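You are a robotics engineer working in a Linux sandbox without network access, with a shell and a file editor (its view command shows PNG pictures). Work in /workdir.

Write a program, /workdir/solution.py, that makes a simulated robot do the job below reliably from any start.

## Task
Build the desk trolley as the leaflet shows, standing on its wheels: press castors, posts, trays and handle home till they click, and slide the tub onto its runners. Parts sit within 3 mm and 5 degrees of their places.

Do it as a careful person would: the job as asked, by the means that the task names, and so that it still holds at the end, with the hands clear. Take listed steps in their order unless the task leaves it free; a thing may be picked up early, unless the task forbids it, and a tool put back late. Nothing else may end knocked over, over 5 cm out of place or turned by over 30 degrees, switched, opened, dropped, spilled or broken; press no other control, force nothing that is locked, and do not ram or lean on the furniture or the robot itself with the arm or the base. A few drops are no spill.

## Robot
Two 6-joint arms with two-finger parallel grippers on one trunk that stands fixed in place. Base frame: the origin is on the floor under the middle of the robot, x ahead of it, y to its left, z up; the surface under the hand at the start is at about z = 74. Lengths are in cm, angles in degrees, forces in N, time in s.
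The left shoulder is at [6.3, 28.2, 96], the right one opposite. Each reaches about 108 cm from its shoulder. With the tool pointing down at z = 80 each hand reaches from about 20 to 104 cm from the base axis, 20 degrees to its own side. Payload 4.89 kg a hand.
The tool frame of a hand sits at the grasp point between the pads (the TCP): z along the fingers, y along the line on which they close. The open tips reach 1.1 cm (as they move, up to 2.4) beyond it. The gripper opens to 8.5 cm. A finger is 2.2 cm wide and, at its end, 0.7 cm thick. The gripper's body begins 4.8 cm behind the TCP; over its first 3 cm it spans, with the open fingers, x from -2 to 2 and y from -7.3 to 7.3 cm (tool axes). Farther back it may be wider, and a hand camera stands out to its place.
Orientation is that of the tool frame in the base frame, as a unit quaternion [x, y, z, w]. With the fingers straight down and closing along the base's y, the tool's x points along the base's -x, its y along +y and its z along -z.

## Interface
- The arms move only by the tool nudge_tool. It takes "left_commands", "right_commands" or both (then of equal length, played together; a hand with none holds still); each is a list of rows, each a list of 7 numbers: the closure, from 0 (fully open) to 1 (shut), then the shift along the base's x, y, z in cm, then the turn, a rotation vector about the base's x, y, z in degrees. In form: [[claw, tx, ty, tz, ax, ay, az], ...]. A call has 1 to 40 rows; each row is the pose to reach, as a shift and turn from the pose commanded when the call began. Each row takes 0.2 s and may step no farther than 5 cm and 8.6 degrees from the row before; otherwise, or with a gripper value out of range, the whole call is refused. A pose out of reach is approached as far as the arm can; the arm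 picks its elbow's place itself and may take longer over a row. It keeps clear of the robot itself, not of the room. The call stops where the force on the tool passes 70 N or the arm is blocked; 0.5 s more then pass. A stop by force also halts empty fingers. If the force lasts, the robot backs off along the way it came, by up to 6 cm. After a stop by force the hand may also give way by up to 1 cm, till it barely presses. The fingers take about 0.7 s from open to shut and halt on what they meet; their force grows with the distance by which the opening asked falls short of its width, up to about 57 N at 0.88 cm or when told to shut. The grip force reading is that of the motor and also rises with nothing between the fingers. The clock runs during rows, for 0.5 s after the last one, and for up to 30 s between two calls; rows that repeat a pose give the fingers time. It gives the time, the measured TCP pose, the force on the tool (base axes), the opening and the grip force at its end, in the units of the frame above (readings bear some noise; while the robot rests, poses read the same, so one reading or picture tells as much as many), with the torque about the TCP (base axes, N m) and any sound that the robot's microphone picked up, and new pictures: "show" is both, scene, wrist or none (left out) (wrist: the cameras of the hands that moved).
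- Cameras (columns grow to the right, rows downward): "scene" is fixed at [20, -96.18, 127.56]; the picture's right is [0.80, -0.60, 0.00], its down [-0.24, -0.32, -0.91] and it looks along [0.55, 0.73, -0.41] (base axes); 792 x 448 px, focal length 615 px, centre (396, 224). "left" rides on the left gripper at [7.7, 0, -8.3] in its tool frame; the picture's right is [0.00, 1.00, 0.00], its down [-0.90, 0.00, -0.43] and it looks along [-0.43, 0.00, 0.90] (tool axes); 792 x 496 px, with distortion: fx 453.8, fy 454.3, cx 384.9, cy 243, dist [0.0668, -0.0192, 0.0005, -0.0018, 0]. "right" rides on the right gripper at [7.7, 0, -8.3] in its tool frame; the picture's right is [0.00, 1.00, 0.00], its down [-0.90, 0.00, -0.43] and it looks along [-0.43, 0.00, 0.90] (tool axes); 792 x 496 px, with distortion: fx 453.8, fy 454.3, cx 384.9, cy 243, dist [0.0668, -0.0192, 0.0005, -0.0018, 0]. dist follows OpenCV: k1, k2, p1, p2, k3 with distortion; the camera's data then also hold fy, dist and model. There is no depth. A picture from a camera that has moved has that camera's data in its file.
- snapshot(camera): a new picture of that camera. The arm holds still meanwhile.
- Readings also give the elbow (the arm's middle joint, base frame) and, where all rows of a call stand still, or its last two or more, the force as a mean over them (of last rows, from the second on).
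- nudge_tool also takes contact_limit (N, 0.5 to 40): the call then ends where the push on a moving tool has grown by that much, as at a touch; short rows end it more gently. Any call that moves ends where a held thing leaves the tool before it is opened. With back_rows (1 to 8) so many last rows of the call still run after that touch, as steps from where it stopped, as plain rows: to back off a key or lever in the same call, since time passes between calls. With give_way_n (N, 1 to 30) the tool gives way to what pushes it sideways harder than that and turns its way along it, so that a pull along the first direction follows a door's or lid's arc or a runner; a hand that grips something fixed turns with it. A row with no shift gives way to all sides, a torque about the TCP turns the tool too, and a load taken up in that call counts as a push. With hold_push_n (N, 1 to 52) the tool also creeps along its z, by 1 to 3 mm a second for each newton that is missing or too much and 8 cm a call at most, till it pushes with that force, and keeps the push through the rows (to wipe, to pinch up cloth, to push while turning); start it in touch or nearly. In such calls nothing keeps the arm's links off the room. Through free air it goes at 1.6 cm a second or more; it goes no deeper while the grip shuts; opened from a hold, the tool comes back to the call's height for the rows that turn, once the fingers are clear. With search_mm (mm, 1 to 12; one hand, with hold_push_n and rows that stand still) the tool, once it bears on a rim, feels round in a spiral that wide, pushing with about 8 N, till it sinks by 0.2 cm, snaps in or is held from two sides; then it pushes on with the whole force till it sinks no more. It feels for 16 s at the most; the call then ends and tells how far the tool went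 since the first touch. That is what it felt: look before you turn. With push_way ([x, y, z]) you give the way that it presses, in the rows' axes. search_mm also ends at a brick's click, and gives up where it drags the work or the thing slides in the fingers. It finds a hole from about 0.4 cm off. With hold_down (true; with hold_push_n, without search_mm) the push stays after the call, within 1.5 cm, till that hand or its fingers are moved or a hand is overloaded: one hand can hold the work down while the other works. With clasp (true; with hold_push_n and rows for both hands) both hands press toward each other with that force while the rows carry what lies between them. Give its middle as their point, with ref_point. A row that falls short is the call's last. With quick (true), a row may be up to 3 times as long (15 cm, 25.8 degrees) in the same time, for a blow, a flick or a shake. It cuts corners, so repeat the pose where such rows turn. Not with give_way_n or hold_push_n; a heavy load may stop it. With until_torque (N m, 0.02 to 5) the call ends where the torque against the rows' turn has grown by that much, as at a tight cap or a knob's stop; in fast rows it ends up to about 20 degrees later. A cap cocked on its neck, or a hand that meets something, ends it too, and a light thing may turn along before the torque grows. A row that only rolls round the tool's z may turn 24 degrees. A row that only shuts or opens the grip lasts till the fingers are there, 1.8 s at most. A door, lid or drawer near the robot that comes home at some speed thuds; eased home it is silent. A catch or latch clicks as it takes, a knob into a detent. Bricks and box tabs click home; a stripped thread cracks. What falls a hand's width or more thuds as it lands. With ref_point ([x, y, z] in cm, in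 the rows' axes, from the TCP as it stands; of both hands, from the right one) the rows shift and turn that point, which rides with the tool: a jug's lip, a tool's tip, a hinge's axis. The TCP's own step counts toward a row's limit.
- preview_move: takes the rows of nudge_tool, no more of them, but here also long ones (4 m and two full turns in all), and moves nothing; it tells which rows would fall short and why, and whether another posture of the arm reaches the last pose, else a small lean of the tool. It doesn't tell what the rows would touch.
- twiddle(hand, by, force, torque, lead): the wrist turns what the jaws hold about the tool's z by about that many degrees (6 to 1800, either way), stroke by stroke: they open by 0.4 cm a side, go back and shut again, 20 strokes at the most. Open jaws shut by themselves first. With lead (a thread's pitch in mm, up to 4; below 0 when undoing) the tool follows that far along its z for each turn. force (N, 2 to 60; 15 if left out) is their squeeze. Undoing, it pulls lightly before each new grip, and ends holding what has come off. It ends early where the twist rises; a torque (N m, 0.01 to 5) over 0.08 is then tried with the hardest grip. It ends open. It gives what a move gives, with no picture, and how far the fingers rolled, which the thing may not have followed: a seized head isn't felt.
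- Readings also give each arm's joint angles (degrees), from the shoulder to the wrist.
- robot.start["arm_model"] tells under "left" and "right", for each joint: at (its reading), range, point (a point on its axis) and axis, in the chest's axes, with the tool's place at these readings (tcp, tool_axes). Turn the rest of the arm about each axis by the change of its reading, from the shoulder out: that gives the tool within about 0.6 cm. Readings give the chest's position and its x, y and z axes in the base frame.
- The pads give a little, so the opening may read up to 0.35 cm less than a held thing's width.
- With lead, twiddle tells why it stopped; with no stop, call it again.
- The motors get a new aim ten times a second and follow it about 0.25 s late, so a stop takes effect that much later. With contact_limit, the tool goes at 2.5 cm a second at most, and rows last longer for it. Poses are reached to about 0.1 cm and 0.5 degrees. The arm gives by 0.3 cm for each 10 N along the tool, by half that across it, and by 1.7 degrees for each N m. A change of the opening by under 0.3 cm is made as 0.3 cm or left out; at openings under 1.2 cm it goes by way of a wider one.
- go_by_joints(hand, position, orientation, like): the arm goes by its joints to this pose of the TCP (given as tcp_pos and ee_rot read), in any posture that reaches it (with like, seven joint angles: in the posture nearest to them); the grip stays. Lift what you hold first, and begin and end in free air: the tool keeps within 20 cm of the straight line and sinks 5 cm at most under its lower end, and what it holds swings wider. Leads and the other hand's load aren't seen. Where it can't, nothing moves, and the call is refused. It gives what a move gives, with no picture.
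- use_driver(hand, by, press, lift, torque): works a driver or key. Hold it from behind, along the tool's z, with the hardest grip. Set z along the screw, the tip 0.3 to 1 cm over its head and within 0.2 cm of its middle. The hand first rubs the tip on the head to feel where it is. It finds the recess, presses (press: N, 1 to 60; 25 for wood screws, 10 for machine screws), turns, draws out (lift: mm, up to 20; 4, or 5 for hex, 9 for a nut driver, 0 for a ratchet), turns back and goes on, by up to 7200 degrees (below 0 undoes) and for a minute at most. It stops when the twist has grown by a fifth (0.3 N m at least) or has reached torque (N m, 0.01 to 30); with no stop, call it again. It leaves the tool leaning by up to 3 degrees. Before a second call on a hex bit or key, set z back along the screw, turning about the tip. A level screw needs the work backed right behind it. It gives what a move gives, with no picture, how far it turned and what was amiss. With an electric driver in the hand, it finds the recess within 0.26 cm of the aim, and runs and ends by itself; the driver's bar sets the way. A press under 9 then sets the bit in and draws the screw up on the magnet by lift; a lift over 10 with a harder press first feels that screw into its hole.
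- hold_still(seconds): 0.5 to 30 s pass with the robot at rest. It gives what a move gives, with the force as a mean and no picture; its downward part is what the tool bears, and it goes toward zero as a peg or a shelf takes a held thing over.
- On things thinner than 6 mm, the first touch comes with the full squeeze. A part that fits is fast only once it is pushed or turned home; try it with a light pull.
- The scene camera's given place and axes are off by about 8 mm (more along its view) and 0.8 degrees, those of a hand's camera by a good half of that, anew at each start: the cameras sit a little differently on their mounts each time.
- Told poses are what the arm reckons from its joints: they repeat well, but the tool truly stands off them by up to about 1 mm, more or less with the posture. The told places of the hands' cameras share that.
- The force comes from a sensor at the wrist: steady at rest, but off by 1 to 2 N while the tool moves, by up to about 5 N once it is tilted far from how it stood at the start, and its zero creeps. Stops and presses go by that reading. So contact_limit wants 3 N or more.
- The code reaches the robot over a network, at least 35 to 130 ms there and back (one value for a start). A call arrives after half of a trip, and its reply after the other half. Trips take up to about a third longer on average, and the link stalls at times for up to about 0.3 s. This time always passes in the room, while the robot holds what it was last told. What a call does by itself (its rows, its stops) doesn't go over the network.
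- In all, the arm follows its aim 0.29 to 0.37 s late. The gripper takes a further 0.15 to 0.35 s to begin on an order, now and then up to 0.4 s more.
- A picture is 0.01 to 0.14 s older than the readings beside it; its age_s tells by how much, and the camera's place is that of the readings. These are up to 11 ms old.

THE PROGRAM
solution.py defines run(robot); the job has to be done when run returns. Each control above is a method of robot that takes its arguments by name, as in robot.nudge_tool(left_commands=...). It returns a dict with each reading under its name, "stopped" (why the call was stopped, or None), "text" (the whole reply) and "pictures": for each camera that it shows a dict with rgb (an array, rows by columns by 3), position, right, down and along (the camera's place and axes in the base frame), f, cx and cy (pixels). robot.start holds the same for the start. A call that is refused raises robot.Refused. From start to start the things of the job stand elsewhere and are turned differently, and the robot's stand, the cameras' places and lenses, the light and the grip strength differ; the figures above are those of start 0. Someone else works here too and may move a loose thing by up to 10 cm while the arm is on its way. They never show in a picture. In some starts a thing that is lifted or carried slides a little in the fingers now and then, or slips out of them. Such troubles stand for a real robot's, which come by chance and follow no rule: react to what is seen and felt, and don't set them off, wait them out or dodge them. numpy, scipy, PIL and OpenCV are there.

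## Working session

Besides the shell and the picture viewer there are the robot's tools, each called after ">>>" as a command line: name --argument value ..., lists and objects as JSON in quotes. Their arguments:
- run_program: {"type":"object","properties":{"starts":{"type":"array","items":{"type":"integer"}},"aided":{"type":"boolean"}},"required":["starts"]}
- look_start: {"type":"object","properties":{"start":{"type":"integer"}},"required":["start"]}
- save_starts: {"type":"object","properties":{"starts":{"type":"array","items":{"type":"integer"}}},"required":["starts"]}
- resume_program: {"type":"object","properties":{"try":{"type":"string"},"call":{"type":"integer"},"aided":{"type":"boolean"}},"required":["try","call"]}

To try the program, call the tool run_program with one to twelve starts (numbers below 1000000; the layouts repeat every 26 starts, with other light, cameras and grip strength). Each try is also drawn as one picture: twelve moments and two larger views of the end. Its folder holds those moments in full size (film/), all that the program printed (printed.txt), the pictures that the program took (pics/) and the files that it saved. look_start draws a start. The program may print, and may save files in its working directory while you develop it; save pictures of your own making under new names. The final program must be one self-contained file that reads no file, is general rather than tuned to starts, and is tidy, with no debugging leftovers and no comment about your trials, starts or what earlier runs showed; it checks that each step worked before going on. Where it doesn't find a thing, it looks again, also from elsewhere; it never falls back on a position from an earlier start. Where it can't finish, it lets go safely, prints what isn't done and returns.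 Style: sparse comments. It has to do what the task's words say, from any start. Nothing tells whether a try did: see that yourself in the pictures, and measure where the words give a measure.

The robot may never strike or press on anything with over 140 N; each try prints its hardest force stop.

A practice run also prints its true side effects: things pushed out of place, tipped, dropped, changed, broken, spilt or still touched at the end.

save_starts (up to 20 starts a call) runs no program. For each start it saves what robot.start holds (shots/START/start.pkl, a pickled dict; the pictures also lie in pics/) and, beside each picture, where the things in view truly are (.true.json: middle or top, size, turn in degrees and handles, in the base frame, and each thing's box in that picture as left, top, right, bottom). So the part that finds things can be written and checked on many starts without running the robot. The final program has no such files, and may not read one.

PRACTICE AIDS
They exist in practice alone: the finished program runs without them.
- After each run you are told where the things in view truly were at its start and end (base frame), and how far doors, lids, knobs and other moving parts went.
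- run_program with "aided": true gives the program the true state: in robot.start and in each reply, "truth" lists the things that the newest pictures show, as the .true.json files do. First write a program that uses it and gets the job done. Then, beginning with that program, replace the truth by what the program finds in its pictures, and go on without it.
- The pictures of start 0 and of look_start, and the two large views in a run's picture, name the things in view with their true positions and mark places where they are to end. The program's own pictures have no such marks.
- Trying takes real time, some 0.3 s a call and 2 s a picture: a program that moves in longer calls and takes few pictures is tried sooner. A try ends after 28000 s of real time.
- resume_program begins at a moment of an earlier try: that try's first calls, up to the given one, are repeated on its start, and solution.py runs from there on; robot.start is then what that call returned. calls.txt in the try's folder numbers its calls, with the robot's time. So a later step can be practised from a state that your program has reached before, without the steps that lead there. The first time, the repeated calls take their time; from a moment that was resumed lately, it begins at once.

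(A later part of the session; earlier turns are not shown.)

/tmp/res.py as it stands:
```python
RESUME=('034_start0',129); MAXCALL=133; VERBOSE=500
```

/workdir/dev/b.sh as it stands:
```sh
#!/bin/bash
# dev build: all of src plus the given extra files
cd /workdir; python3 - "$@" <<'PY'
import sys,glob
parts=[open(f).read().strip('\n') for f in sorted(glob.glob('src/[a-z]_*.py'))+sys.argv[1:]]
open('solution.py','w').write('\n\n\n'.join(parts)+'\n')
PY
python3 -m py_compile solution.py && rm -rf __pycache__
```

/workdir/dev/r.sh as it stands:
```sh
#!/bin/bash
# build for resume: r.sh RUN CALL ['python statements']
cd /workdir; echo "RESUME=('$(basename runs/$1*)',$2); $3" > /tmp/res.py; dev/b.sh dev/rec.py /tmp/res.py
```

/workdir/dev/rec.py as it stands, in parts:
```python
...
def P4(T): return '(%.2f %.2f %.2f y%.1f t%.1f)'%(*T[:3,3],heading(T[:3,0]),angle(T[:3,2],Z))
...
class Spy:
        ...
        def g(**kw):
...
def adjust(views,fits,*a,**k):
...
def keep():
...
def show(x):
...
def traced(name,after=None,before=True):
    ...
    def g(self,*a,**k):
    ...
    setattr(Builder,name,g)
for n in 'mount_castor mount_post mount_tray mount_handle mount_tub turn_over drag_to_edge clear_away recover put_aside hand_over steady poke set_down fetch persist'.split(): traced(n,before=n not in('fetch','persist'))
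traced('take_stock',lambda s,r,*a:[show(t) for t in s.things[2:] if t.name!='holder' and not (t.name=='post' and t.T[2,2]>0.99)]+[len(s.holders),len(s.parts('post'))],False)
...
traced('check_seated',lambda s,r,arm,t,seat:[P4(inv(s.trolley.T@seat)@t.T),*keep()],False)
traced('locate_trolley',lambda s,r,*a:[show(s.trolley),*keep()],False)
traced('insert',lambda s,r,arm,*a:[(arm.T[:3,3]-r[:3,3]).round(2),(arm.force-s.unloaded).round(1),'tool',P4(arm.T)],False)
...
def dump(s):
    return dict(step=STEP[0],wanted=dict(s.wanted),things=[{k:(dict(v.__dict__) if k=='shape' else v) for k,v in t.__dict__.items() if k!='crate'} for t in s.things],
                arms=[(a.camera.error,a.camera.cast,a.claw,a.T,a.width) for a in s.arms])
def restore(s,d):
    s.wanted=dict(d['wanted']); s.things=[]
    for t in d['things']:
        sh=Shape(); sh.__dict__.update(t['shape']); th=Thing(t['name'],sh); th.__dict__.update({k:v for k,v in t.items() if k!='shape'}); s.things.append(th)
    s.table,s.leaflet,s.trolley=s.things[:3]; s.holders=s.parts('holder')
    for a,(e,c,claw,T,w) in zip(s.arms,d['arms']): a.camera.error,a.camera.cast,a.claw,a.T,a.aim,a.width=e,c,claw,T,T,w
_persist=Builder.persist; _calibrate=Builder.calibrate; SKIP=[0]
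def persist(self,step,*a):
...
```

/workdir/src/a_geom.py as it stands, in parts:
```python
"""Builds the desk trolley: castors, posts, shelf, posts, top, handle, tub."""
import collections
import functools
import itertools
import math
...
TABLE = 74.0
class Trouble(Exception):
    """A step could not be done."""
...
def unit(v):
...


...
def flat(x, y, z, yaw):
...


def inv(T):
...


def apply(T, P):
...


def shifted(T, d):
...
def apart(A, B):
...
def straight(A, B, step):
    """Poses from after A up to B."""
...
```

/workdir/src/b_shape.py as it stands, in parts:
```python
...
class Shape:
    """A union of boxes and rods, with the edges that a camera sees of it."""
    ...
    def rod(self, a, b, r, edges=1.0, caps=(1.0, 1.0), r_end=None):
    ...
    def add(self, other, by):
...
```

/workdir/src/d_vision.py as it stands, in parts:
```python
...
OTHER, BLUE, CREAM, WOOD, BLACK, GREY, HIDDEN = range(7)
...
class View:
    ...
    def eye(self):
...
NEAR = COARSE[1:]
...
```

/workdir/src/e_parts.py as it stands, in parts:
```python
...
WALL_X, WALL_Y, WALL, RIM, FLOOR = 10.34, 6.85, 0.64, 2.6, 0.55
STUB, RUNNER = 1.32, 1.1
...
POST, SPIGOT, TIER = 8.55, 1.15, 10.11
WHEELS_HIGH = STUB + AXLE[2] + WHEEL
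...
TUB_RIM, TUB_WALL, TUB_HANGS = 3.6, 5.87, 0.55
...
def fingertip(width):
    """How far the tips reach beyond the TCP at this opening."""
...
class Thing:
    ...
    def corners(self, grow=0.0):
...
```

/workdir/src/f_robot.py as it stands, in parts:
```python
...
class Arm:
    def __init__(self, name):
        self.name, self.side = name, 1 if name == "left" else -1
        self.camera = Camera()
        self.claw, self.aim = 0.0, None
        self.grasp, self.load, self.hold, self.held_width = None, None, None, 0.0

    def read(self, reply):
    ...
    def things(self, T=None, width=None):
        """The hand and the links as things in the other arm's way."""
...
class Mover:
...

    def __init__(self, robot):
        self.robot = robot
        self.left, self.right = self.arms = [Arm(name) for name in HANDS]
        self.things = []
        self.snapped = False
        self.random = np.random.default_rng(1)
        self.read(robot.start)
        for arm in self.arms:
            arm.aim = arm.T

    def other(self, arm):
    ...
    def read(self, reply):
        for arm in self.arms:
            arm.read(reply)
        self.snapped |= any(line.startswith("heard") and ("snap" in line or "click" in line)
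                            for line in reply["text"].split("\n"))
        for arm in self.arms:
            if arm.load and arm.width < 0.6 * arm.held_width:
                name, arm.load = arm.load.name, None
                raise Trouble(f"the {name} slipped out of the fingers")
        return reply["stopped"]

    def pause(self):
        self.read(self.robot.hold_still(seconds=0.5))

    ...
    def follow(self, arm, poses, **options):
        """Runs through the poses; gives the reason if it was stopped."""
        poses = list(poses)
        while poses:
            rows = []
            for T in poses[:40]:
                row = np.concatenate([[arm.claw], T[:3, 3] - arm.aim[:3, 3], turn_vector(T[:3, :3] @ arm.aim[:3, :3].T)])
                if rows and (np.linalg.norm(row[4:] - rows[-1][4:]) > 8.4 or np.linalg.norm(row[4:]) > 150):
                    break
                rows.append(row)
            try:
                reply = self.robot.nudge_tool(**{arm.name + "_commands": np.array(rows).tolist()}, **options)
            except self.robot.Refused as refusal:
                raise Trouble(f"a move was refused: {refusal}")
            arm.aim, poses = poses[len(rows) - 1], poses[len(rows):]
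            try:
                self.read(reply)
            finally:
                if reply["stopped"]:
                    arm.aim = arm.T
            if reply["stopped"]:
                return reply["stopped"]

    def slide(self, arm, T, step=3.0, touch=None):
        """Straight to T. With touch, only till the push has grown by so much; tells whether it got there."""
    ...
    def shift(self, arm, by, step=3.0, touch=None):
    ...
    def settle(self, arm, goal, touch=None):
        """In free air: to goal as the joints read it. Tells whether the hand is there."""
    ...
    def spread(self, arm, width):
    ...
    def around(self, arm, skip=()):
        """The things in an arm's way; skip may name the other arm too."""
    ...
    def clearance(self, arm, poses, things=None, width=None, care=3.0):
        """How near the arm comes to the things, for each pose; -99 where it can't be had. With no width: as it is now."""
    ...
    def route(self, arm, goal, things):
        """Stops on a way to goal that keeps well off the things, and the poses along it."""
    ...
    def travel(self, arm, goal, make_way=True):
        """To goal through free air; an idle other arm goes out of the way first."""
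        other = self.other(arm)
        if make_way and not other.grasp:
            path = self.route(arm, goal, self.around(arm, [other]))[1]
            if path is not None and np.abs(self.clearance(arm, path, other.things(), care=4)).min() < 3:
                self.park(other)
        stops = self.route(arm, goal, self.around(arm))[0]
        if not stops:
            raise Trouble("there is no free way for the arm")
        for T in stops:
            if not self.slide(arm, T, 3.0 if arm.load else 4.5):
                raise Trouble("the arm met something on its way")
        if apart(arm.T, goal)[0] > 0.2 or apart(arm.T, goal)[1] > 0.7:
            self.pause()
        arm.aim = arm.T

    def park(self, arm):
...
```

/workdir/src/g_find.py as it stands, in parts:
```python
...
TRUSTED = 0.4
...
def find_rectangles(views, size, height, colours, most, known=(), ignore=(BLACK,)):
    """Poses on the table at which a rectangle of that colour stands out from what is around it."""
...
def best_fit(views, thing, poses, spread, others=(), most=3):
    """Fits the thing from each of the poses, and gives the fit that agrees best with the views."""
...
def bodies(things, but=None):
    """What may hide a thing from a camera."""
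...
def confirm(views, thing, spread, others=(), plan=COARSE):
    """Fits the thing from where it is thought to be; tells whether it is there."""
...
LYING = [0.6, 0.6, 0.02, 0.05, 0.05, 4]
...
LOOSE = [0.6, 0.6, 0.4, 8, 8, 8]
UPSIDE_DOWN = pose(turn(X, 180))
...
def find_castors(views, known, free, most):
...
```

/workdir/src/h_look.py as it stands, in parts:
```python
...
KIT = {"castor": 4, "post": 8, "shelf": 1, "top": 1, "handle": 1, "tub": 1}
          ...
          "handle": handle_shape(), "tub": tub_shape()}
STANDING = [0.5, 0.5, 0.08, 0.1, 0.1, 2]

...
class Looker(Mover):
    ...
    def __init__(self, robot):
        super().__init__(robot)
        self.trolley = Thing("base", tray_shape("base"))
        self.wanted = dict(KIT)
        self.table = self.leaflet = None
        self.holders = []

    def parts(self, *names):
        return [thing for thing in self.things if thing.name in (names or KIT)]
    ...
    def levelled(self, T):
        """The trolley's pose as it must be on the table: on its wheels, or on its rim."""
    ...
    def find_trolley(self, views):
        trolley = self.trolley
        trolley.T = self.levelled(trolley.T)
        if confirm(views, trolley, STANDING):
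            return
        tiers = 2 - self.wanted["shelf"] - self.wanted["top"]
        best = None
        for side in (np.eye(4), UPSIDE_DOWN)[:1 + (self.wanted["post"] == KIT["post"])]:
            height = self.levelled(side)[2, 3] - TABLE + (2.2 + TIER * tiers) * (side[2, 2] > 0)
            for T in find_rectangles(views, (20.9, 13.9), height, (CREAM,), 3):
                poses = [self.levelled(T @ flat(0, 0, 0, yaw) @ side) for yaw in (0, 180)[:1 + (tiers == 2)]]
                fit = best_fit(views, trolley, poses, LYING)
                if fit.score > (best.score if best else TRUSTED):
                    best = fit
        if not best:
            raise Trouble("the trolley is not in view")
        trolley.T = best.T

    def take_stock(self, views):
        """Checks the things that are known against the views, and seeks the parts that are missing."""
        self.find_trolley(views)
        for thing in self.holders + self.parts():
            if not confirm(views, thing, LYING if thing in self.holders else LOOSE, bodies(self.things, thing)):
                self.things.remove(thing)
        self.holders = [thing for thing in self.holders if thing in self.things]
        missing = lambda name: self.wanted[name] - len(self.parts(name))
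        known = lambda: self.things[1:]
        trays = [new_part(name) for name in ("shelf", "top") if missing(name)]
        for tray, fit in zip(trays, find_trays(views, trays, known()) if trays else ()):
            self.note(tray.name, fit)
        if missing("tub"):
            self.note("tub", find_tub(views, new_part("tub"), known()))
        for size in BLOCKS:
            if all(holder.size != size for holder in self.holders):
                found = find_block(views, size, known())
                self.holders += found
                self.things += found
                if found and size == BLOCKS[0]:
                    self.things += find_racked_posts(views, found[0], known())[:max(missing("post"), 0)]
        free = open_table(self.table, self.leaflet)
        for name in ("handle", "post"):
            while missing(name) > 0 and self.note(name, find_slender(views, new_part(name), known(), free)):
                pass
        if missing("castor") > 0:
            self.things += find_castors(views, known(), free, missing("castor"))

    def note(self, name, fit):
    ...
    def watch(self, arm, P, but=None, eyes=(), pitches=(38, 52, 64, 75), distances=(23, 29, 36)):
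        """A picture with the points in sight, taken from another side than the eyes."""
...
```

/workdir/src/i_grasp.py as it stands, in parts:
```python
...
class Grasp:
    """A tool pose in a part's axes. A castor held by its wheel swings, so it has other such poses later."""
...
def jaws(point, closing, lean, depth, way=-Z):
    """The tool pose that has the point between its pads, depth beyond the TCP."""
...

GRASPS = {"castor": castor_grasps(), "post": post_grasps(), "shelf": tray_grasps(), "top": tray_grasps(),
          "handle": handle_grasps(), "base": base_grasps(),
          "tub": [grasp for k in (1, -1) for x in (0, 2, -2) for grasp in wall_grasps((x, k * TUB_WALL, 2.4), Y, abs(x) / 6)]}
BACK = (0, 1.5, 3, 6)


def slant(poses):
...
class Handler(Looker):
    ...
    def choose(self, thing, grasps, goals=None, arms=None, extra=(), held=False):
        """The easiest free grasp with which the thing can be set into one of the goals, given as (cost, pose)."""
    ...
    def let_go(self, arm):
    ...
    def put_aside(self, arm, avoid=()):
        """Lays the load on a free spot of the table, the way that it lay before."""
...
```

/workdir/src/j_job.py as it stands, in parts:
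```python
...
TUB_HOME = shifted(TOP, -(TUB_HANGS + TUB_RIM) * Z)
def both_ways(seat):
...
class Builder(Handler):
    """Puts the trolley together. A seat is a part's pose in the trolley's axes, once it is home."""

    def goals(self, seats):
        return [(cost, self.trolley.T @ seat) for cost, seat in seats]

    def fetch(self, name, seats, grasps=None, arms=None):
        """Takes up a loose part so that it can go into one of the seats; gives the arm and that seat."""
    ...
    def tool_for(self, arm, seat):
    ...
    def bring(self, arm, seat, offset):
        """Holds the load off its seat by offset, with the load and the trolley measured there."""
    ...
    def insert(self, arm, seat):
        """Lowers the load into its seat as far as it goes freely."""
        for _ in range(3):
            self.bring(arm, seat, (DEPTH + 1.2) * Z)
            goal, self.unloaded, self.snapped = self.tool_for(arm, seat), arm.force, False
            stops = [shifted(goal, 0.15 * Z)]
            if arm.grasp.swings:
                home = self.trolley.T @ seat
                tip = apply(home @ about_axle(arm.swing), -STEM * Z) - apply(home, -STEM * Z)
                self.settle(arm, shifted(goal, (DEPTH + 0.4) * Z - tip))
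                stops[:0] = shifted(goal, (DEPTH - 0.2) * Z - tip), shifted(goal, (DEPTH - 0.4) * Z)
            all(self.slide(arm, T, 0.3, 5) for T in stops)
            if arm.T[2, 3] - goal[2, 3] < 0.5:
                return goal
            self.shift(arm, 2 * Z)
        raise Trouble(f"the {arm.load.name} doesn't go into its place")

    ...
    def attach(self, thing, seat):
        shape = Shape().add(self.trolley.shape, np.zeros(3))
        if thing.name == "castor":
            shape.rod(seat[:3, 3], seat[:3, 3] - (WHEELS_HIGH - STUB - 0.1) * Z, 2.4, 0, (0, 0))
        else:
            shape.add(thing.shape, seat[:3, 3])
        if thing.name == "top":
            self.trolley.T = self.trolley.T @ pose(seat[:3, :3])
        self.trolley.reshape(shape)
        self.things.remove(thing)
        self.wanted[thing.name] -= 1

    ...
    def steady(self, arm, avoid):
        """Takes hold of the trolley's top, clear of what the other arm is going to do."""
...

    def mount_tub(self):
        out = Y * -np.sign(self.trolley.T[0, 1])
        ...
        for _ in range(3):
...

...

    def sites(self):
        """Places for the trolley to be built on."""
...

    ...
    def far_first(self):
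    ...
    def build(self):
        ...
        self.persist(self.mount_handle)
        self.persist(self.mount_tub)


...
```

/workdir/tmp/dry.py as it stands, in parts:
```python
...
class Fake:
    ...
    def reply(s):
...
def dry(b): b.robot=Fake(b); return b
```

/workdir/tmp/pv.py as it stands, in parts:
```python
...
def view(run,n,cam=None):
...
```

```bash
cd /workdir && python3 - <<'EOF'
def sub(p,a,b):
    s=open(p).read(); assert a in s,(p,a); open(p,'w').write(s.replace(a,b))
p='src/f_robot.py'
sub(p,'''            arm.aim, poses = poses[len(rows) - 1], poses[len(rows):]
            try:
                self.read(reply)
            finally:
                if reply["stopped"]:
                    arm.aim = arm.T
            if reply["stopped"]:
                return reply["stopped"]
''','''            aim, poses = poses[len(rows) - 1], poses[len(rows):]
            arm.read(reply)
            arm.short = "out of reach" in reply["text"] and max(apart(arm.T, aim)) > 0.8
            stopped = reply["stopped"] or arm.short and "out of reach"
            arm.aim = arm.T if stopped else aim
            self.read(reply)
            if stopped:
                return stopped
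''')
sub(p,'''        return reply["stopped"]

    def pause''','''
    def pause''')
sub(p,'''        self.claw, self.aim = 0.0, None
        self.grasp, self.load, self.hold, self.held_width = None, None, None, 0.0
''','''        self.claw, self.aim, self.short = 0.0, None, False
        self.grasp = self.load = self.hold = self.lay = None
        self.held_width = self.swing = 0.0
''')
sub(p,'''        stops = self.route(arm, goal, self.around(arm))[0]
        if not stops:
            raise Trouble("there is no free way for the arm")
        for T in stops:
            if not self.slide(arm, T, 3.0 if arm.load else 4.5):
                raise Trouble("the arm met something on its way")
''','''        for last in (False, True):
            stops = self.route(arm, goal, self.around(arm))[0]
            if stops and all(self.slide(arm, T, 3.0 if arm.load else 4.5) for T in stops):
                break
            if stops and not arm.short:
                raise Trouble("the arm met something on its way")
            if last or other.grasp or not make_way:
                raise Trouble("there is no free way for the arm")
            self.park(other)
''')
p='src/h_look.py'
sub(p,'''        self.holders = []

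''','''        self.holders, self.wheel_seats = [], []

''')
sub(p,'''        trolley = self.trolley
        trolley.T = self.levelled(trolley.T)
        if confirm(views, trolley, STANDING):
            return
        tiers = 2 - self.wanted["shelf"] - self.wanted["top"]
        best = None
        for side in (np.eye(4), UPSIDE_DOWN)[:1 + (self.wanted["post"] == KIT["post"])]:
            height = self.levelled(side)[2, 3] - TABLE + (2.2 + TIER * tiers) * (side[2, 2] > 0)
            for T in find_rectangles(views, (20.9, 13.9), height, (CREAM,), 3):
                poses = [self.levelled(T @ flat(0, 0, 0, yaw) @ side) for yaw in (0, 180)[:1 + (tiers == 2)]]
                fit = best_fit(views, trolley, poses, LYING)
                if fit.score > (best.score if best else TRUSTED):
                    best = fit
        if not best:
            raise Trouble("the trolley is not in view")
        trolley.T = best.T
''','''        trolley = self.trolley
        trolley.T = self.levelled(trolley.T)
        others = bodies(self.things, trolley)
        if confirm(views, trolley, STANDING, others):
            return
        tiers = 2 - self.wanted["shelf"] - self.wanted["top"]
        sides = [np.eye(4)] * (not self.wanted["castor"]) + [UPSIDE_DOWN] * (self.wanted["post"] == KIT["post"])
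        fits = []
        for side in sides:
            height = self.levelled(side)[2, 3] - TABLE + (2.2 + TIER * tiers) * (side[2, 2] > 0)
            for T in find_rectangles(views, (20.9, 13.9), height, (CREAM,), 3, self.parts("shelf", "top", "tub")):
                poses = [self.levelled(T @ flat(0, 0, 0, yaw) @ side) for yaw in (0, 180)]
                poses.sort(key=lambda T: apart(T, trolley.T)[1])
                fits.append(best_fit(views, trolley, poses[:1 + (tiers == 2)], LYING, others))
        fits = [fit for fit in fits if fit.score > TRUSTED]
        if not fits:
            raise Trouble("the trolley is not in view")
        trolley.T = max(fits, key=lambda fit: fit.score - apart(fit.T, trolley.T)[0] / 100).T
''')
sub(p,'''        self.find_trolley(views)
        for thing in self.holders + self.parts():
            if not confirm(views, thing, LYING if thing in self.holders else LOOSE, bodies(self.things, thing)):
                self.things.remove(thing)
        self.holders = [thing for thing in self.holders if thing in self.things]
''','''        for thing in self.holders + self.parts():
            if not confirm(views, thing, LYING, bodies(self.things, thing)):
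                self.things.remove(thing)
        self.holders = [thing for thing in self.holders if thing in self.things]
        self.find_trolley(views)
''')
sub(p,'''            self.things += find_castors(views, known(), free, missing("castor"))
''','''            wheels = [Thing("wheel", SWIVEL, self.trolley.T @ seat, (BLACK, GREY)) for seat in self.wheel_seats]
            self.things += find_castors(views, known() + wheels, free, missing("castor"))
''')
sub(p,'''STANDING = [''','''SWIVEL = Shape().rod(0 * Z, (WHEELS_HIGH - STUB - 0.1) * Z, 2.4, 0, (0, 0))
STANDING = [''')
p='src/j_job.py'
sub(p,'''            shape.rod(seat[:3, 3], seat[:3, 3] - (WHEELS_HIGH - STUB - 0.1) * Z, 2.4, 0, (0, 0))
''','''            shape.add(SWIVEL, seat[:3, 3] - SWIVEL.rods[0][1])
            self.wheel_seats.append(seat)
''')
sub(p,'''            if arm.T[2, 3] - goal[2, 3] < 0.5:''','''            if arm.T[2, 3] - goal[2, 3] < (0.5 if arm.grasp.swings else 0.8):''')
s=open(p).read()
a=s.index('    def mount_tub(self):'); b=s.index('    def sites(self):')
s=s[:a]+'''    def hang_tub(self):
        """Slides the tub onto its runners as far as the fingers can hold it."""
        out = Y * -np.sign(self.trolley.T[0, 1])
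        arm, seat = self.fetch("tub", both_ways(shifted(TUB_HOME, 5.2 * out + 0.25 * Z)))
        tub, holder = arm.load, self.other(arm)
        away = lambda by: by * self.trolley.T[:3, :3] @ out
        self.bring(arm, seat, away(10))
        self.steady(holder, arm.things(self.tool_for(arm, seat), 3.0) + arm.things())
        for _ in range(3):
            self.bring(arm, seat, away(8.3))
            goal = self.tool_for(arm, seat)
            if self.slide(arm, shifted(goal, away(6)), 0.3, 5) and self.slide(arm, goal, 0.8, 8):
                break
            self.slide(arm, shifted(goal, away(9)), 1.0)
        else:
            raise Trouble("the tub doesn't go onto its runners")
        self.shift(arm, -0.3 * Z)
        arm.grasp = Grasp(arm.grasp.T, WALL, 1.8)
        self.let_go(arm)
        self.tub, self.tub_off = tub, 5.2 * out[1]
        tub.name, self.wanted["tub"] = "hanging tub", 0

    def locate_tub(self, arm):
        """Finds how far the tub hangs from the middle of its runners."""
        tub, views = self.tub, []
        tub.T = self.trolley.T @ shifted(TUB_HOME, self.tub_off * Y)
        P = apply(tub.T, [(x, -5.9 * np.sign(tub.T[0, 1]), z) for x in (-5.9, 5.9) for z in (0.5, 3.3)])
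        for _ in range(2):
            views.append(self.watch(arm, P, tub, [view.eye for view in views], (64, 75, 84), (24, 30, 36)))
        fits = [tub.fit([0.15, 0.5, 0.05, 0.5, 0.5, 1], axes=tub.T[:3, :3]), self.trolley.fit(STANDING)]
        adjust(views, fits, NEAR)
        if min(fit.score for fit in fits) < TRUSTED:
            raise Trouble("the tub doesn't hang on its runners")
        tub.T, self.trolley.T = (fit.T for fit in fits)
        self.tub_off = (inv(self.trolley.T) @ tub.T)[1, 3]

    def push_tub(self):
        """Pushes the tub to the middle of its runners with the fingertips, while the other hand holds the trolley."""
        free = [arm for arm in self.arms if not arm.grasp]
        arm = min(free, key=lambda arm: math.dist(arm.T[:3, 3], self.tub.middle))
        for _ in range(5):
            self.locate_tub(arm)
            if abs(self.tub_off) < 0.15:
                self.tub = None
                return
            way = -np.sign(self.tub_off) * Y
            by = (abs(self.tub_off) - 0.08 + NUDGE_GAP) * self.trolley.T[:3, :3] @ way
            plan = self.choose(self.tub, nudges(way), [(0.0, shifted(self.tub.T, by))], [arm])
            if not plan:
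                raise Trouble("the tub can't be reached to push it")
            start = self.tub.T @ plan.grasp.T
            if not self.other(arm).grasp:
                self.steady(self.other(arm), arm.things(start, 4.5) + arm.things(shifted(start, by), 4.5))
            self.spread(arm, plan.grasp.opening)
            self.travel(arm, shifted(start, -2 * unit(by)))
            self.settle(arm, shifted(start, -2 * unit(by)))
            self.slide(arm, shifted(start, by), 0.4, 8)
            self.pause()
            self.tub_off += max((arm.T - start)[:3, 3] @ unit(by) - NUDGE_GAP, 0) * way[1]
            self.tub.T = self.trolley.T @ shifted(TUB_HOME, self.tub_off * Y)
            self.shift(arm, -4 * unit(by), 2.0)
        raise Trouble("the tub is not in the middle of its runners")

'''+s[b:]
s=s.replace('''    def goals(self, seats):''','''    def __init__(self, robot):
        super().__init__(robot)
        self.tub, self.tub_off = None, 0.0
        self.unloaded = np.zeros(3)

    def goals(self, seats):''')
a=s.index('        self.persist(self.mount_tub)')
s=s[:a]+'''        self.persist(self.hang_tub)
        self.persist(self.push_tub)

    def withdraw(self):
        """Lets go of everything, and takes the hands away."""
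        for arm in sorted(self.arms, key=lambda arm: arm.load is None):
            try:
                if arm.load:
                    self.put_aside(arm)
            except Trouble:
                self.slide(arm, shifted(arm.aim, (TABLE - arm.load.corners()[:, 2].min()) * Z), 0.5, 5)
            if arm.grasp:
                self.let_go(arm)
        for arm in self.arms:
            with contextlib.suppress(Trouble):
                self.park(arm)

    def undone(self):
        return [f"{count} x {name}" for name, count in self.wanted.items() if count] + ["pushing the tub in"] * bool(self.tub)


def run(robot):
    builder = Builder(robot)
    try:
        builder.build()
    except Trouble:
        print("Not done:", ", ".join(builder.undone()))
    else:
        print("The trolley is built.")
    with contextlib.suppress(Trouble):
        builder.withdraw()
'''
open(p,'w').write(s)
sub('src/a_geom.py','import collections\n','import collections\nimport contextlib\n')
sub('src/i_grasp.py','''GRASPS = {''','''def nudges(way):
    """The open fingertips a little off the tub's wall, ready to push it that way."""
    grasps = []
    for lean, side in itertools.product((40, 50, 30), (1, -1)):
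        cos, sin = np.cos(np.radians(lean)), np.sin(np.radians(lean))
        tip = 1.4 * Z - (TUB_WALL + NUDGE_GAP) * way - 1.1 * (cos * way + sin * Z)
        grasps.append(Grasp(jaws(tip, side * X, 0, fingertip(4.5), sin * way - cos * Z), 4.5, 4.5, abs(lean - 40) / 20))
    return grasps


GRASPS = {''')
sub('src/i_grasp.py','''BACK = (0, 1.5, 3, 6)
''','''BACK = (0, 1.5, 3, 6)
NUDGE_GAP = 0.6
''')
p='dev/rec.py'
sub(p,"mount_tub turn_over","hang_tub push_tub turn_over")
sub(p,"traced('locate_trolley'","traced('locate_tub',lambda s,r,*a:[P4(inv(s.trolley.T@TUB_HOME)@s.tub.T),show(s.trolley),*keep()],False)\ntraced('locate_trolley'")
sub(p,"return dict(step=STEP[0],","return dict(more=dict(wheel_seats=list(s.wheel_seats),tub_off=s.tub_off),grasps=[a.grasp and a.grasp.__dict__.copy() for a in s.arms],step=STEP[0],")
sub(p,"s.holders=s.parts('holder')\n","s.holders=s.parts('holder'); s.__dict__.update(d.get('more',{})); s.tub=(s.parts('hanging tub') or [None])[0]\n    for a,g in zip(s.arms,d.get('grasps',[])): a.grasp=g and Grasp(g['T'],g['width'],g['opening'])\n")
sub('tmp/pv.py',"s.holders=s.parts('holder')\n","s.holders=s.parts('holder'); s.wheel_seats=[]; s.tub_off=0; s.unloaded=np.zeros(3); s.__dict__.update(d.get('more',{})); s.tub=(s.parts('hanging tub') or [None])[0]\n")
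EOF
cat > tmp/d1.py <<'EOF'
from dry import *
b=dry(builder('034',285))
def step(f,*a):
    t=time.process_time(); c=b.robot.calls
    f(*a); print(f.__name__,b.robot.calls-c,'calls %.1fs'%(time.process_time()-t),P4(b.trolley.T))
for tier,tray in enumerate(("shelf","top")):
    for c in b.far_first(): step(b.mount_post,c,tier)
    step(b.mount_tray,tray,tier+1)
b.parts('handle')[0].T=flat(74.57,8.33,75.8,-100)
step(b.mount_handle); step(b.hang_tub); step(b.push_tub); step(b.withdraw)
EOF
cd tmp && python3 d1.py
```

```text
mount_post 17 calls 0.3s (70.88 -11.50 79.08 y-89.8 t0.0)
mount_post 16 calls 0.3s (70.88 -11.50 79.08 y-89.8 t0.0)
mount_post 16 calls 0.2s (70.88 -11.50 79.08 y-89.8 t0.0)
mount_post 17 calls 0.2s (70.88 -11.50 79.08 y-89.8 t0.0)
mount_tray 30 calls 0.4s (70.88 -11.50 79.08 y-89.8 t0.0)
mount_post 18 calls 0.1s (70.88 -11.50 79.08 y-89.8 t0.0)
mount_post 17 calls 0.2s (70.88 -11.50 79.08 y-89.8 t0.0)
mount_post 16 calls 0.1s (70.88 -11.50 79.08 y-89.8 t0.0)
mount_post 19 calls 0.2s (70.88 -11.50 79.08 y-89.8 t0.0)
mount_tray 31 calls 0.5s (70.88 -11.50 79.08 y-89.8 t0.0)
mount_handle 40 calls 0.5s (70.88 -11.50 79.08 y-89.8 t0.0)
hang_tub 28 calls 2.5s (70.88 -11.50 79.08 y-89.8 t0.0)Traceback (most recent call last):
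  File "/workdir/tmp/d1.py", line 10, in <module>
    step(b.mount_handle); step(b.hang_tub); step(b.push_tub); step(b.withdraw)
                                            ~~~~^^^^^^^^^^^^
  File "/workdir/tmp/d1.py", line 5, in step
    f(*a); print(f.__name__,b.robot.calls-c,'calls %.1fs'%(time.process_time()-t),P4(b.trolley.T))
    ~^^^^
  File "/workdir/src/j_job.py", line 251, in push_tub
    raise Trouble("the tub can't be reached to push it")
pv.Trouble: the tub can't be reached to push it
```

```bash
cd /workdir && python3 - <<'EOF'
def sub(p,a,b):
    s=open(p).read(); assert a in s,(p,a); open(p,'w').write(s.replace(a,b))
p='src/j_job.py'
s=open(p).read()
a=s.index('            way = -np.sign(self.tub_off) * Y'); b=s.index('        raise Trouble("the tub is not in the middle')
s=s[:a]+'''            way = -np.sign(self.tub_off) * Y
            along = self.trolley.T[:3, :3] @ way
            for tool in nudges(way):
                end = self.trolley.T @ shifted(TUB_HOME, -0.08 * way) @ tool
                start = shifted(end, -(abs(self.tub_off) + 2.5) * along)
                if self.clearance(arm, straight(start, end, 1.0), self.around(arm, [self.tub]), 4.5).min() > 0.2:
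                    break
            else:
                raise Trouble("the tub can't be reached to push it")
            if not self.other(arm).grasp:
                self.steady(self.other(arm), arm.things(start, 4.5) + arm.things(end, 4.5))
            self.spread(arm, 4.5)
            self.travel(arm, start)
            self.settle(arm, start)
            self.slide(arm, end, 0.4, 8)
            self.pause()
            self.tub_off = -way[1] * min((end - arm.T)[:3, 3] @ along + 0.08, abs(self.tub_off))
            self.tub.T = self.trolley.T @ shifted(TUB_HOME, self.tub_off * Y)
            self.shift(arm, -4 * along, 2.0)
'''+s[b:]
open(p,'w').write(s)
p='src/i_grasp.py'
s=open(p).read()
a=s.index('def nudges(way):'); b=s.index('GRASPS = {')
s=s[:a]+'''def nudges(way):
    """Tool poses with the open fingertips at the tub's wall, to push it that way."""
    for lean, side in itertools.product(np.radians((40, 50, 30)), (X, -X)):
        cos, sin = np.cos(lean), np.sin(lean)
        yield jaws(1.4 * Z - TUB_WALL * way - 1.1 * (cos * way + sin * Z), side * way[1], 0, fingertip(4.5), sin * way - cos * Z)


'''+s[b:]
s=s.replace('NUDGE_GAP = 0.6\n','')
open(p,'w').write(s)
EOF
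cd tmp && cat >> d1.py <<'EOF'
for way in (Y,-Y): print([T[:3,0].round(2) for T in nudges(way)][:2])
EOF
python3 d1.py | tail -4
```

```text
push_tub 12 calls 0.2s (70.88 -11.50 79.08 y-89.8 t0.0)
withdraw 5 calls 0.0s (70.88 -11.50 79.08 y-89.8 t0.0)
[array([0.  , 0.77, 0.64]), array([ 0.  , -0.77, -0.64])]
[array([ 0.  , -0.77,  0.64]), array([ 0.  ,  0.77, -0.64])]
```

```bash
cd /workdir && sed -i 's/np.radians((40, 50, 30)), (X, -X))/np.radians((40, 50, 30)), (-X, X))/' src/i_grasp.py && (cd tmp && python3 d1.py | tail -4) && dev/r.sh 034 285 'MAXCALL=800'
```

```text
push_tub 10 calls 0.2s (70.88 -11.50 79.08 y-89.8 t0.0)
withdraw 5 calls 0.0s (70.88 -11.50 79.08 y-89.8 t0.0)
[array([ 0.  , -0.77, -0.64]), array([0.  , 0.77, 0.64])]
[array([ 0.  ,  0.77, -0.64]), array([ 0.  , -0.77,  0.64])]
```

>>> resume_program --try "034_start0" --call 285

```text
start 0: the program ran to its end; ended at 1311 s after 515 calls; force stops 0; side effects: dt post5 is still touched; picture: runs/037_start0/film.png
truly, at the start (base frame, cm): desk trolley base middle [81.5, -11.5, 75.3], turned -90.0 degrees; small hanging tub middle [68.2, -46.8, 75.8], turned -91.0 degrees; small castor middle [65.5, -22.8, 74.7], turned -5.0 degrees; small castor middle [68.9, -17.8, 74.7], turned -5.0 degrees; small castor middle [84.4, -33.4, 74.7], turned 143.0 degrees; small castor middle [63.6, -16.3, 74.7], turned -46.0 degrees; short post middle [64.3, 33.3, 79.5], turned -92.0 degrees; short post middle [64.1, 28.3, 79.5], turned -92.0 degrees; short post middle [63.9, 23.3, 79.5], turned -92.0 degrees; short post middle [63.7, 18.3, 79.5], turned -92.0 degrees; desk trolley shelf middle [92.6, 27.0, 75.3], turned -26.0 degrees; desk trolley top middle [93.9, -50.8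, 75.8], turned 162.0 degrees; small push handle middle [74.6, 7.1, 78.3], turned -94.0 degrees; short post middle [69.7, 33.1, 79.5], turned -92.0 degrees; short post middle [69.5, 28.1, 79.5], turned -92.0 degrees; short post middle [69.3, 23.1, 79.5], turned -92.0 degrees
truly, at the end (base frame, cm): desk trolley base middle [68.5, -7.7, 80.4], turned 96.0 degrees; small hanging tub middle [68.2, -46.8, 75.8], turned -91.0 degrees; small castor middle [63.8, -17.5, 78.2], turned -129.0 degrees; small castor middle [73.1, 2.0, 78.2], turned 52.0 degrees; short post middle [73.1, 2.0, 85.4], turned -130.0 degrees; short post middle [64.1, 28.3, 79.5], turned -92.0 degrees; short post middle [63.9, 23.3, 79.5], turned -92.0 degrees; short post middle [63.7, 18.3, 79.5], turned -92.0 degrees; desk trolley shelf middle [68.5, -7.7, 90.5], turned -83.0 degrees; desk trolley top middle [93.9, -50.8, 75.8], turned 162.0 degrees; small push handle middle [74.6, 7.1, 78.3], turned -94.0 degrees; short post middle [75.0, -16.1, 98.9], turned -11.0 degrees; short post middle [61.8, 0.8, 85.4], turned -12.0 degrees; short post middle [75.2, -16.2, 85.4], turned -26.0 degrees; short post middle [63.8, -17.5, 85.4], turned -147.0 degrees; small castor hood middle [74.8, -15.6, 76.2], turned to -154.8 degrees (shut 0.0, open 360.0)
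truly, parts that move: small castor wheel turns from 0 (shut) to 360 (open) degrees: 21.5 at the start, 21.5 to 21.5 on the way, 21.5 at the end; small castor hood turns from 0 (shut) to 360 (open) degrees: 6.4 at the start, 6.4 to 6.4 on the way, 6.4 at the end; small castor wheel turns from 0 (shut) to 360 (open) degrees: 23.2 at the start, 23.2 to 23.2 on the way, 23.2 at the end; small castor hood turns from 0 (shut) to 360 (open) degrees: -1.7 at the start, -1.7 to -1.7 on the way, -1.7 at the end; small castor wheel turns from 0 (shut) to 360 (open) degrees: -0.2 at the start, -0.6 to -0.2 on the way, -0.6 at the end; small castor hood turns from 0 (shut) to 360 (open) degrees: 0 at the start, -0.1 to 0 on the way, -0 at the end; small castor wheel turns from 0 (shut) to 360 (open) degrees: -0.4 at the start, -0.7 to -0.4 on the way, -0.7 at the end; small castor hood turns from 0 (shut) to 360 (open) degrees: 0 at the start, 0 to 0 on the way, 0 at the end
the post or the trolley is not where it was; looking again
the post is not where it was; looking again
the shelf doesn't go into its place; looking again
the shelf doesn't go into its place; looking again
the shelf doesn't lie in its seat; looking again
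```

```bash
cd /workdir; cut -c1-190 runs/037*/log.txt | grep -v "seize ->\|heard: snap" | head -120
```

```text
[285 p0 1s] == step 6
[285 p0 1s] mount_post [9.2 5.7 0. ] 0
[292 p1 2s]    approach -> left post(69.36 23.32 75.83 y-0.1 t0.7) G(w2.0 o3.6 c0.17) tool (69.41 23.21 83.19 y75.4 t160.9) pics [0] scores [0.78]
[302 p3 2s]    measure -> post(76.83 -20.90 85.09 y60.3 t0.7) base(70.87 -11.44 79.13 y-89.7 t0.1) hold [ 2.27 -0.11  7.09]  pics [1, 2] scores [0.62, 0.86]
[306 p3 2s]    STOP stopped in row 9 (left hand): the force on the tool changed by as much as w [76.53, -20.39, 89.72] [0.0, 0.5, -0.6]
[306 p3 2s]    insert -> [-0.03  0.04  0.56] [ 0.   0.3 -1.4] tool (76.53 -20.39 89.72 y135.7 t161.1)
[310 p3 2s]    relax (76.61 -20.42 89.16 y135.6 t160.5) [ 0.2 -0.4  9.9] True
[313 p3 2s] == step 7
[313 p3 2s] mount_post [ 9.2 -5.7  0. ] 0
[319 p4 2s]    approach -> left post(68.97 17.79 75.81 y0.4 t0.6) G(w2.0 o3.6 c0.17) tool (69.06 17.80 83.16 y-134.4 t160.4) pics [3] scores [0.8]
[329 p6 3s]    measure -> post(65.43 -20.90 85.23 y-59.5 t1.5) base(70.89 -11.49 79.07 y-89.2 t0.1) hold [ 2.3  -0.08  6.97]  pics [4, 5] scores [0.57, 0.81]
[333 p6 3s]    STOP stopped in row 8 (left hand): the force on the tool changed by as much as w [65.18, -20.78, 89.76] [0.5, 0.1, -0.5]
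[333 p6 3s]    insert -> [-0.02 -0.    0.76] [ 0.2  0.1 -1.6] tool (65.18 -20.78 89.76 y165.7 t160.8)
[338 p6 3s]    relax (65.22 -20.82 89.02 y165.9 t160.2) [ 0.   0.4 14.1] True
[341 p6 3s] == step 8
[341 p6 3s] mount_post [-9.2  5.7  0. ] 0
[347 p7 3s]    approach -> left post(64.20 33.30 75.97 y0.4 t0.8) G(w2.0 o3.6 c0.17) tool (64.25 33.24 83.28 y105.4 t161.3) pics [6] scores [0.57]
[357 p9 4s]    measure -> post(76.48 -2.23 85.01 y-43.8 t1.1) base(71.05 -11.46 79.08 y-89.0 t0.1) hold [ 2.39 -0.01  7.1 ]  pics [7, 8] scores [0.62, 0.83]
[361 p9 4s]    insert -> [-0.01  0.01  0.17] [-0.4  0.2  0. ] tool (76.73 -2.04 89.33 y61.2 t160.2)
[364 p9 4s]    relax (76.87 -2.06 89.16 y61.2 t160.3) [-0.4  0.1 16.7] True
[367 p9 4s] == step 9
[367 p9 4s] mount_post [-9.2 -5.7  0. ] 0
[373 p10 4s]    approach -> left post(69.53 28.29 75.84 y0.2 t0.4) G(w2.0 o3.6 c0.17) tool (69.55 28.23 83.28 y75.1 t160.5) pics [9] scores [0.8]
[385 p12 5s]    measure -> post(65.42 -2.30 85.25 y151.4 t0.8) base(71.25 -11.45 79.01 y-89.3 t0.0) hold [ 2.38 -0.13  7.02]  pics [10, 11] scores [0.55, 0.78]
[389 p12 5s]    STOP stopped in row 8 (left hand): the force on the tool changed by as much as w [65.28, -2.34, 89.88] [0.2, -0.2, -0.7]
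[395 p14 5s] !! measure the post or the trolley is not where it was pics [12, 13] scores [0.58, 0.28]
[395 p14 5s] recover
[395 p14 5s] put_aside left
[395 p14 6s] set_down left (86.41 0.03 75.16 y0.2 t0.4)
[400 p14 6s]    relax (86.54 0.01 82.66 y74.5 t161.2) [-0.9  0.   2.7] False
[431 p26 10s]    take_stock -> base(68.53 -7.43 79.09 y-85.3 t0.1) shelf(92.44 26.99 74.07 y154.1 t0.6) top(93.78 -50.81 75.12 y162.0 t0.1) tub(68.13 -46.75 74.08 y89.5 t0.4) handle(74.57 8.
[431 p26 10s] mount_post [-9.2 -5.7  0. ] 0
[434 p27 10s] !! approach the post is not where it was pics [26] scores [0.32]
[434 p27 10s] recover
[461 p39 14s]    take_stock -> base(68.53 -7.43 79.09 y-85.3 t0.1) shelf(92.45 26.97 74.07 y154.1 t0.5) top(93.79 -50.80 75.10 y162.1 t0.1) tub(68.12 -46.76 74.08 y89.5 t0.4) handle(74.58 8.
[461 p39 14s] mount_post [-9.2 -5.7  0. ] 0
[468 p40 15s]    approach -> left post(86.57 0.13 75.23 y-0.3 t0.4) G(w2.0 o3.6 c0.17) tool (86.61 0.08 82.60 y74.5 t160.0) pics [39] scores [0.76]
[478 p42 15s]    measure -> post(62.31 1.08 85.11 y79.8 t0.4) base(68.48 -7.45 79.03 y-85.2 t0.1) hold [ 2.36 -0.13  7.06]  pics [40, 41] scores [0.65, 0.78]
[482 p42 15s]    STOP stopped in row 8 (left hand): the force on the tool changed by as much as w [61.94, 1.43, 89.8] [0.3, 0.0, -0.9]
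[482 p42 15s]    insert -> [0.07 0.   0.71] [ 0.   0.5 -1.6] tool (61.94 1.43 89.80 y154.1 t160.1)
[486 p42 15s]    relax (61.98 1.42 89.08 y154.2 t159.7) [ 0.2  0.4 11.6] True
[489 p42 15s] == step 10
[489 p42 15s] mount_tray shelf 1
[498 p43 15s]    approach -> left shelf(92.70 26.92 74.09 y154.0 t0.4) G(w0.6 o3.0 c0.29) tool (95.33 32.85 77.69 y-26.3 t175.3) pics [42] scores [0.85]
[509 p45 16s]    measure -> shelf(68.47 -7.38 92.61 y94.9 t0.2) base(68.56 -7.22 79.11 y-84.9 t0.0) hold [-0.1   6.44  3.61]  pics [43, 44] scores [0.52, 0.63]
[513 p45 16s]    STOP stopped in row 8 (left hand): the force on the tool changed by as much as w [74.97, -6.47, 93.68] [0.2, -0.6, 0.5]
[519 p47 17s]    measure -> shelf(68.60 -7.12 92.74 y94.8 t0.1) base(68.55 -7.11 79.10 y-85.1 t0.1) hold [-0.19  6.42  3.57]  pics [45, 46] scores [0.55, 0.67]
[523 p47 17s]    STOP stopped in row 8 (left hand): the force on the tool changed by as much as w [75.02, -6.42, 93.68] [0.1, -0.7, 0.3]
[530 p49 17s]    measure -> shelf(68.46 -7.04 92.73 y94.8 t0.7) base(68.48 -7.16 79.11 y-85.0 t0.1) hold [-0.2   6.42  3.58]  pics [47, 48] scores [0.54, 0.65]
[534 p49 17s]    STOP stopped in row 8 (left hand): the force on the tool changed by as much as w [74.88, -6.48, 93.7] [0.5, -0.4, 0.7]
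[535 p49 17s] !! insert the shelf doesn't go into its place pics [47, 48] scores [0.54, 0.65]
[535 p49 17s] recover
[535 p49 17s] put_aside left
[535 p49 20s] set_down left (89.39 30.00 74.09 y154.0 t0.4)
[540 p49 20s]    relax (92.05 35.83 77.67 y-25.4 t175.3) [0.  0.3 0.6] False
[571 p61 23s]    take_stock -> base(68.50 -7.24 79.11 y-84.4 t0.1) shelf(89.26 29.92 74.06 y154.6 t0.3) top(93.82 -50.78 75.09 y162.1 t0.1) tub(68.13 -46.79 74.08 y89.5 t0.4) handle(74.58 8.
[571 p61 23s] mount_tray shelf 1
[579 p62 24s]    approach -> left shelf(89.44 29.84 74.06 y154.6 t0.4) G(w0.6 o3.0 c0.29) tool (92.08 35.79 77.49 y-25.2 t175.5) pics [61] scores [0.87]
[589 p64 24s]    measure -> shelf(68.56 -7.05 92.74 y95.8 t0.7) base(68.43 -7.19 79.12 y-84.8 t0.0) hold [-0.26  6.44  3.33]  pics [62, 63] scores [0.59, 0.64]
[593 p64 25s]    STOP stopped in row 7 (left hand): the force on the tool changed by as much as w [74.91, -6.63, 93.62] [0.2, -0.9, 0.9]
[600 p66 25s]    measure -> shelf(68.40 -7.10 92.74 y95.4 t0.5) base(68.47 -7.24 79.13 y-84.7 t0.0) hold [-0.27  6.44  3.33]  pics [64, 65] scores [0.59, 0.66]
[604 p66 25s]    STOP stopped in row 8 (left hand): the force on the tool changed by as much as w [74.95, -6.66, 93.58] [0.2, -0.6, 0.5]
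[611 p68 26s]    measure -> shelf(68.46 -7.16 92.79 y95.3 t0.4) base(68.46 -7.32 79.12 y-84.7 t0.0) hold [-0.26  6.45  3.31]  pics [66, 67] scores [0.55, 0.66]
[615 p68 26s]    STOP stopped in row 7 (left hand): the force on the tool changed by as much as w [74.95, -6.61, 93.59] [0.4, -0.1, 0.5]
[616 p68 26s] !! insert the shelf doesn't go into its place pics [66, 67] scores [0.55, 0.66]
[616 p68 26s] recover
[616 p68 26s] put_aside left
[616 p68 30s] set_down left (89.39 29.99 74.08 y154.6 t0.4)
[621 p68 30s]    STOP stopped in row 10 (left hand): the force on the tool changed by as much as  [92.16, 35.88, 77.53] [0.5, -0.7, 0.2]
[621 p68 30s]    relax (92.16 35.88 77.53 y-25.4 t175.4) [0.4 0.2 1.2] False
[652 p80 33s]    take_stock -> base(68.54 -7.39 79.14 y-84.3 t0.1) shelf(89.24 29.93 74.24 y154.6 t0.6) top(93.81 -50.80 75.10 y162.1 t0.1) tub(68.15 -46.78 74.08 y89.4 t0.4) handle(74.57 8.
[652 p80 33s] mount_tray shelf 1
[660 p81 33s]    approach -> left shelf(89.51 29.85 74.06 y154.5 t0.4) G(w0.6 o3.0 c0.29) tool (92.05 35.76 77.54 y-25.4 t174.9) pics [80] scores [0.84]
[670 p83 34s]    measure -> shelf(68.43 -7.29 92.67 y95.3 t0.4) base(68.39 -7.39 79.11 y-84.8 t0.1) hold [-0.16  6.43  3.57]  pics [81, 82] scores [0.54, 0.64]
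[674 p83 34s]    STOP stopped in row 8 (left hand): the force on the tool changed by as much as w [74.74, -6.59, 93.64] [0.4, -0.4, 0.5]
[680 p85 34s]    measure -> shelf(68.36 -7.35 92.73 y94.8 t0.3) base(68.31 -7.35 79.10 y-84.6 t0.1) hold [-0.19  6.43  3.54]  pics [83, 84] scores [0.52, 0.67]
[684 p85 34s]    STOP stopped in row 8 (left hand): the force on the tool changed by as much as w [74.71, -6.67, 93.63] [0.6, -0.9, 0.2]
[691 p87 35s]    measure -> shelf(68.26 -7.25 92.68 y95.3 t0.8) base(68.27 -7.38 79.09 y-84.3 t0.1) hold [-0.17  6.41  3.54]  pics [85, 86] scores [0.54, 0.63]
[695 p87 35s]    STOP stopped in row 9 (left hand): the force on the tool changed by as much as w [74.62, -6.68, 93.57] [0.4, -0.4, 0.2]
[695 p87 35s]    insert -> [ 0.01 -0.11  0.79] [ 0.  -0.6  1.1] tool (74.62 -6.68 93.57 y-84.2 t173.6)
[695 p87 35s]    relax (74.62 -6.68 93.57 y-84.2 t173.6) [ 0.  -0.6  1.1] False
[703 p89 36s] !! check_seated the shelf doesn't lie in its seat pics [87, 88] scores [0.65, 0.68]
[703 p89 36s] recover
[730 p101 39s]    take_stock -> base(68.31 -7.57 79.11 y-83.3 t0.0) shelf(68.12 -7.58 89.75 y95.8 t3.3) top(93.79 -50.80 75.13 y162.0 t0.1) tub(68.14 -46.75 74.08 y89.4 t0.4) handle(74.58 8.
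[730 p101 39s] mount_tray shelf 1
[737 p102 39s]    approach -> left shelf(68.15 -7.57 89.77 y95.9 t3.2) G(w0.6 o3.0 c0.29) tool (61.57 -8.22 93.23 y95.6 t178.5) pics [101] scores [0.81]
[745 p104 40s]    measure -> shelf(68.10 -7.60 92.86 y96.2 t0.3) base(68.19 -7.66 79.11 y-82.8 t0.1) hold [-0.08  6.49  3.29]  pics [102, 103] scores [0.57, 0.64]
[749 p104 40s]    STOP stopped in row 7 (left hand): the force on the tool changed by as much as w [61.83, -8.69, 93.62] [0.7, -0.5, -0.1]
[756 p106 40s]    measure -> shelf(68.14 -7.54 92.54 y97.0 t0.9) base(68.19 -7.50 79.12 y-83.8 t0.0) hold [0.02 6.45 3.49]  pics [104, 105] scores [0.6, 0.59]
[760 p106 40s]    insert -> [-0.01 -0.02  0.17] [0.1 0.  1.3] tool (61.80 -8.54 92.85 y96.6 t175.3)
[760 p106 40s]    relax (61.80 -8.54 92.85 y96.6 t175.3) [0.1 0.  1.3] False
[767 p108 41s]    check_seated -> (-0.09 0.07 0.01 y0.1 t0.7) pics [106, 107] scores [0.5, 0.68]
[767 p108 41s] poke shelf(68.15 -7.69 89.28 y96.1 t0.8) [0.   0.   0.55]
[775 p109 41s]    approach -> left shelf(68.28 -7.77 89.33 y96.8 t0.7) G(w0.0 o0.0 c0.00) tool (68.22 -7.72 92.94 y-83.4 t179.2) pics [108] scores [0.77]
[783 p109 41s]    relax (68.40 -7.79 91.95 y-83.3 t178.9) [-0.5  0.1 31.1] True
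[785 p109 41s] == step 11
[785 p109 41s] mount_post [9.2 5.7 0. ] 1
[794 p110 42s]    approach -> left post(69.58 33.26 75.88 y0.4 t0.2) G(w2.0 o3.6 c0.17) tool (69.57 33.25 83.24 y105.3 t160.3) pics [109] scores [0.8]
[800 p110 42s] end
```

```bash
cd /workdir && python3 -c "
import json,glob
f=sorted(glob.glob('shots/0/pics/*scene*.true.json'))[0]; d=json.load(open(f)); print(str(d)[:700])"; python3 tmp/pv.py 037 43 44 -k 1 -c 2 -s 1
```

```text
{'time_s': 0.0, 'things': [{'name': 'desk trolley base', 'centre': [81.5, -11.5, 75.3], 'size': [21.2, 14.2, 2.6], 'yaw': -90.0, 'tilt': 180, 'foot_top_z': [74.0, 76.6], 'box': [337, 218, 458, 286]}, {'name': 'small hanging tub', 'centre': [68.2, -46.8, 75.8], 'size': [13.2, 12.4, 3.6], 'yaw': -91.0, 'tilt': 0, 'foot_top_z': [74.0, 77.6], 'box': [406, 316, 540, 410]}, {'name': 'small castor', 'centre': [65.5, -22.8, 74.7], 'size': [1.5, 1.5, 1.5], 'yaw': -5.0, 'tilt': 52, 'foot_top_z': [73.6, 75.7], 'box': [354, 296, 365, 307]}, {'name': 'small castor', 'centre': [68.9, -17.8, 74.7], 'size': [1.5, 1.5, 1.5], 'yaw': -5.0, 'tilt': 52, 'foot_top_z': [73.6, 75.7], 'box': [354, 279, 364, 289]}, {
```

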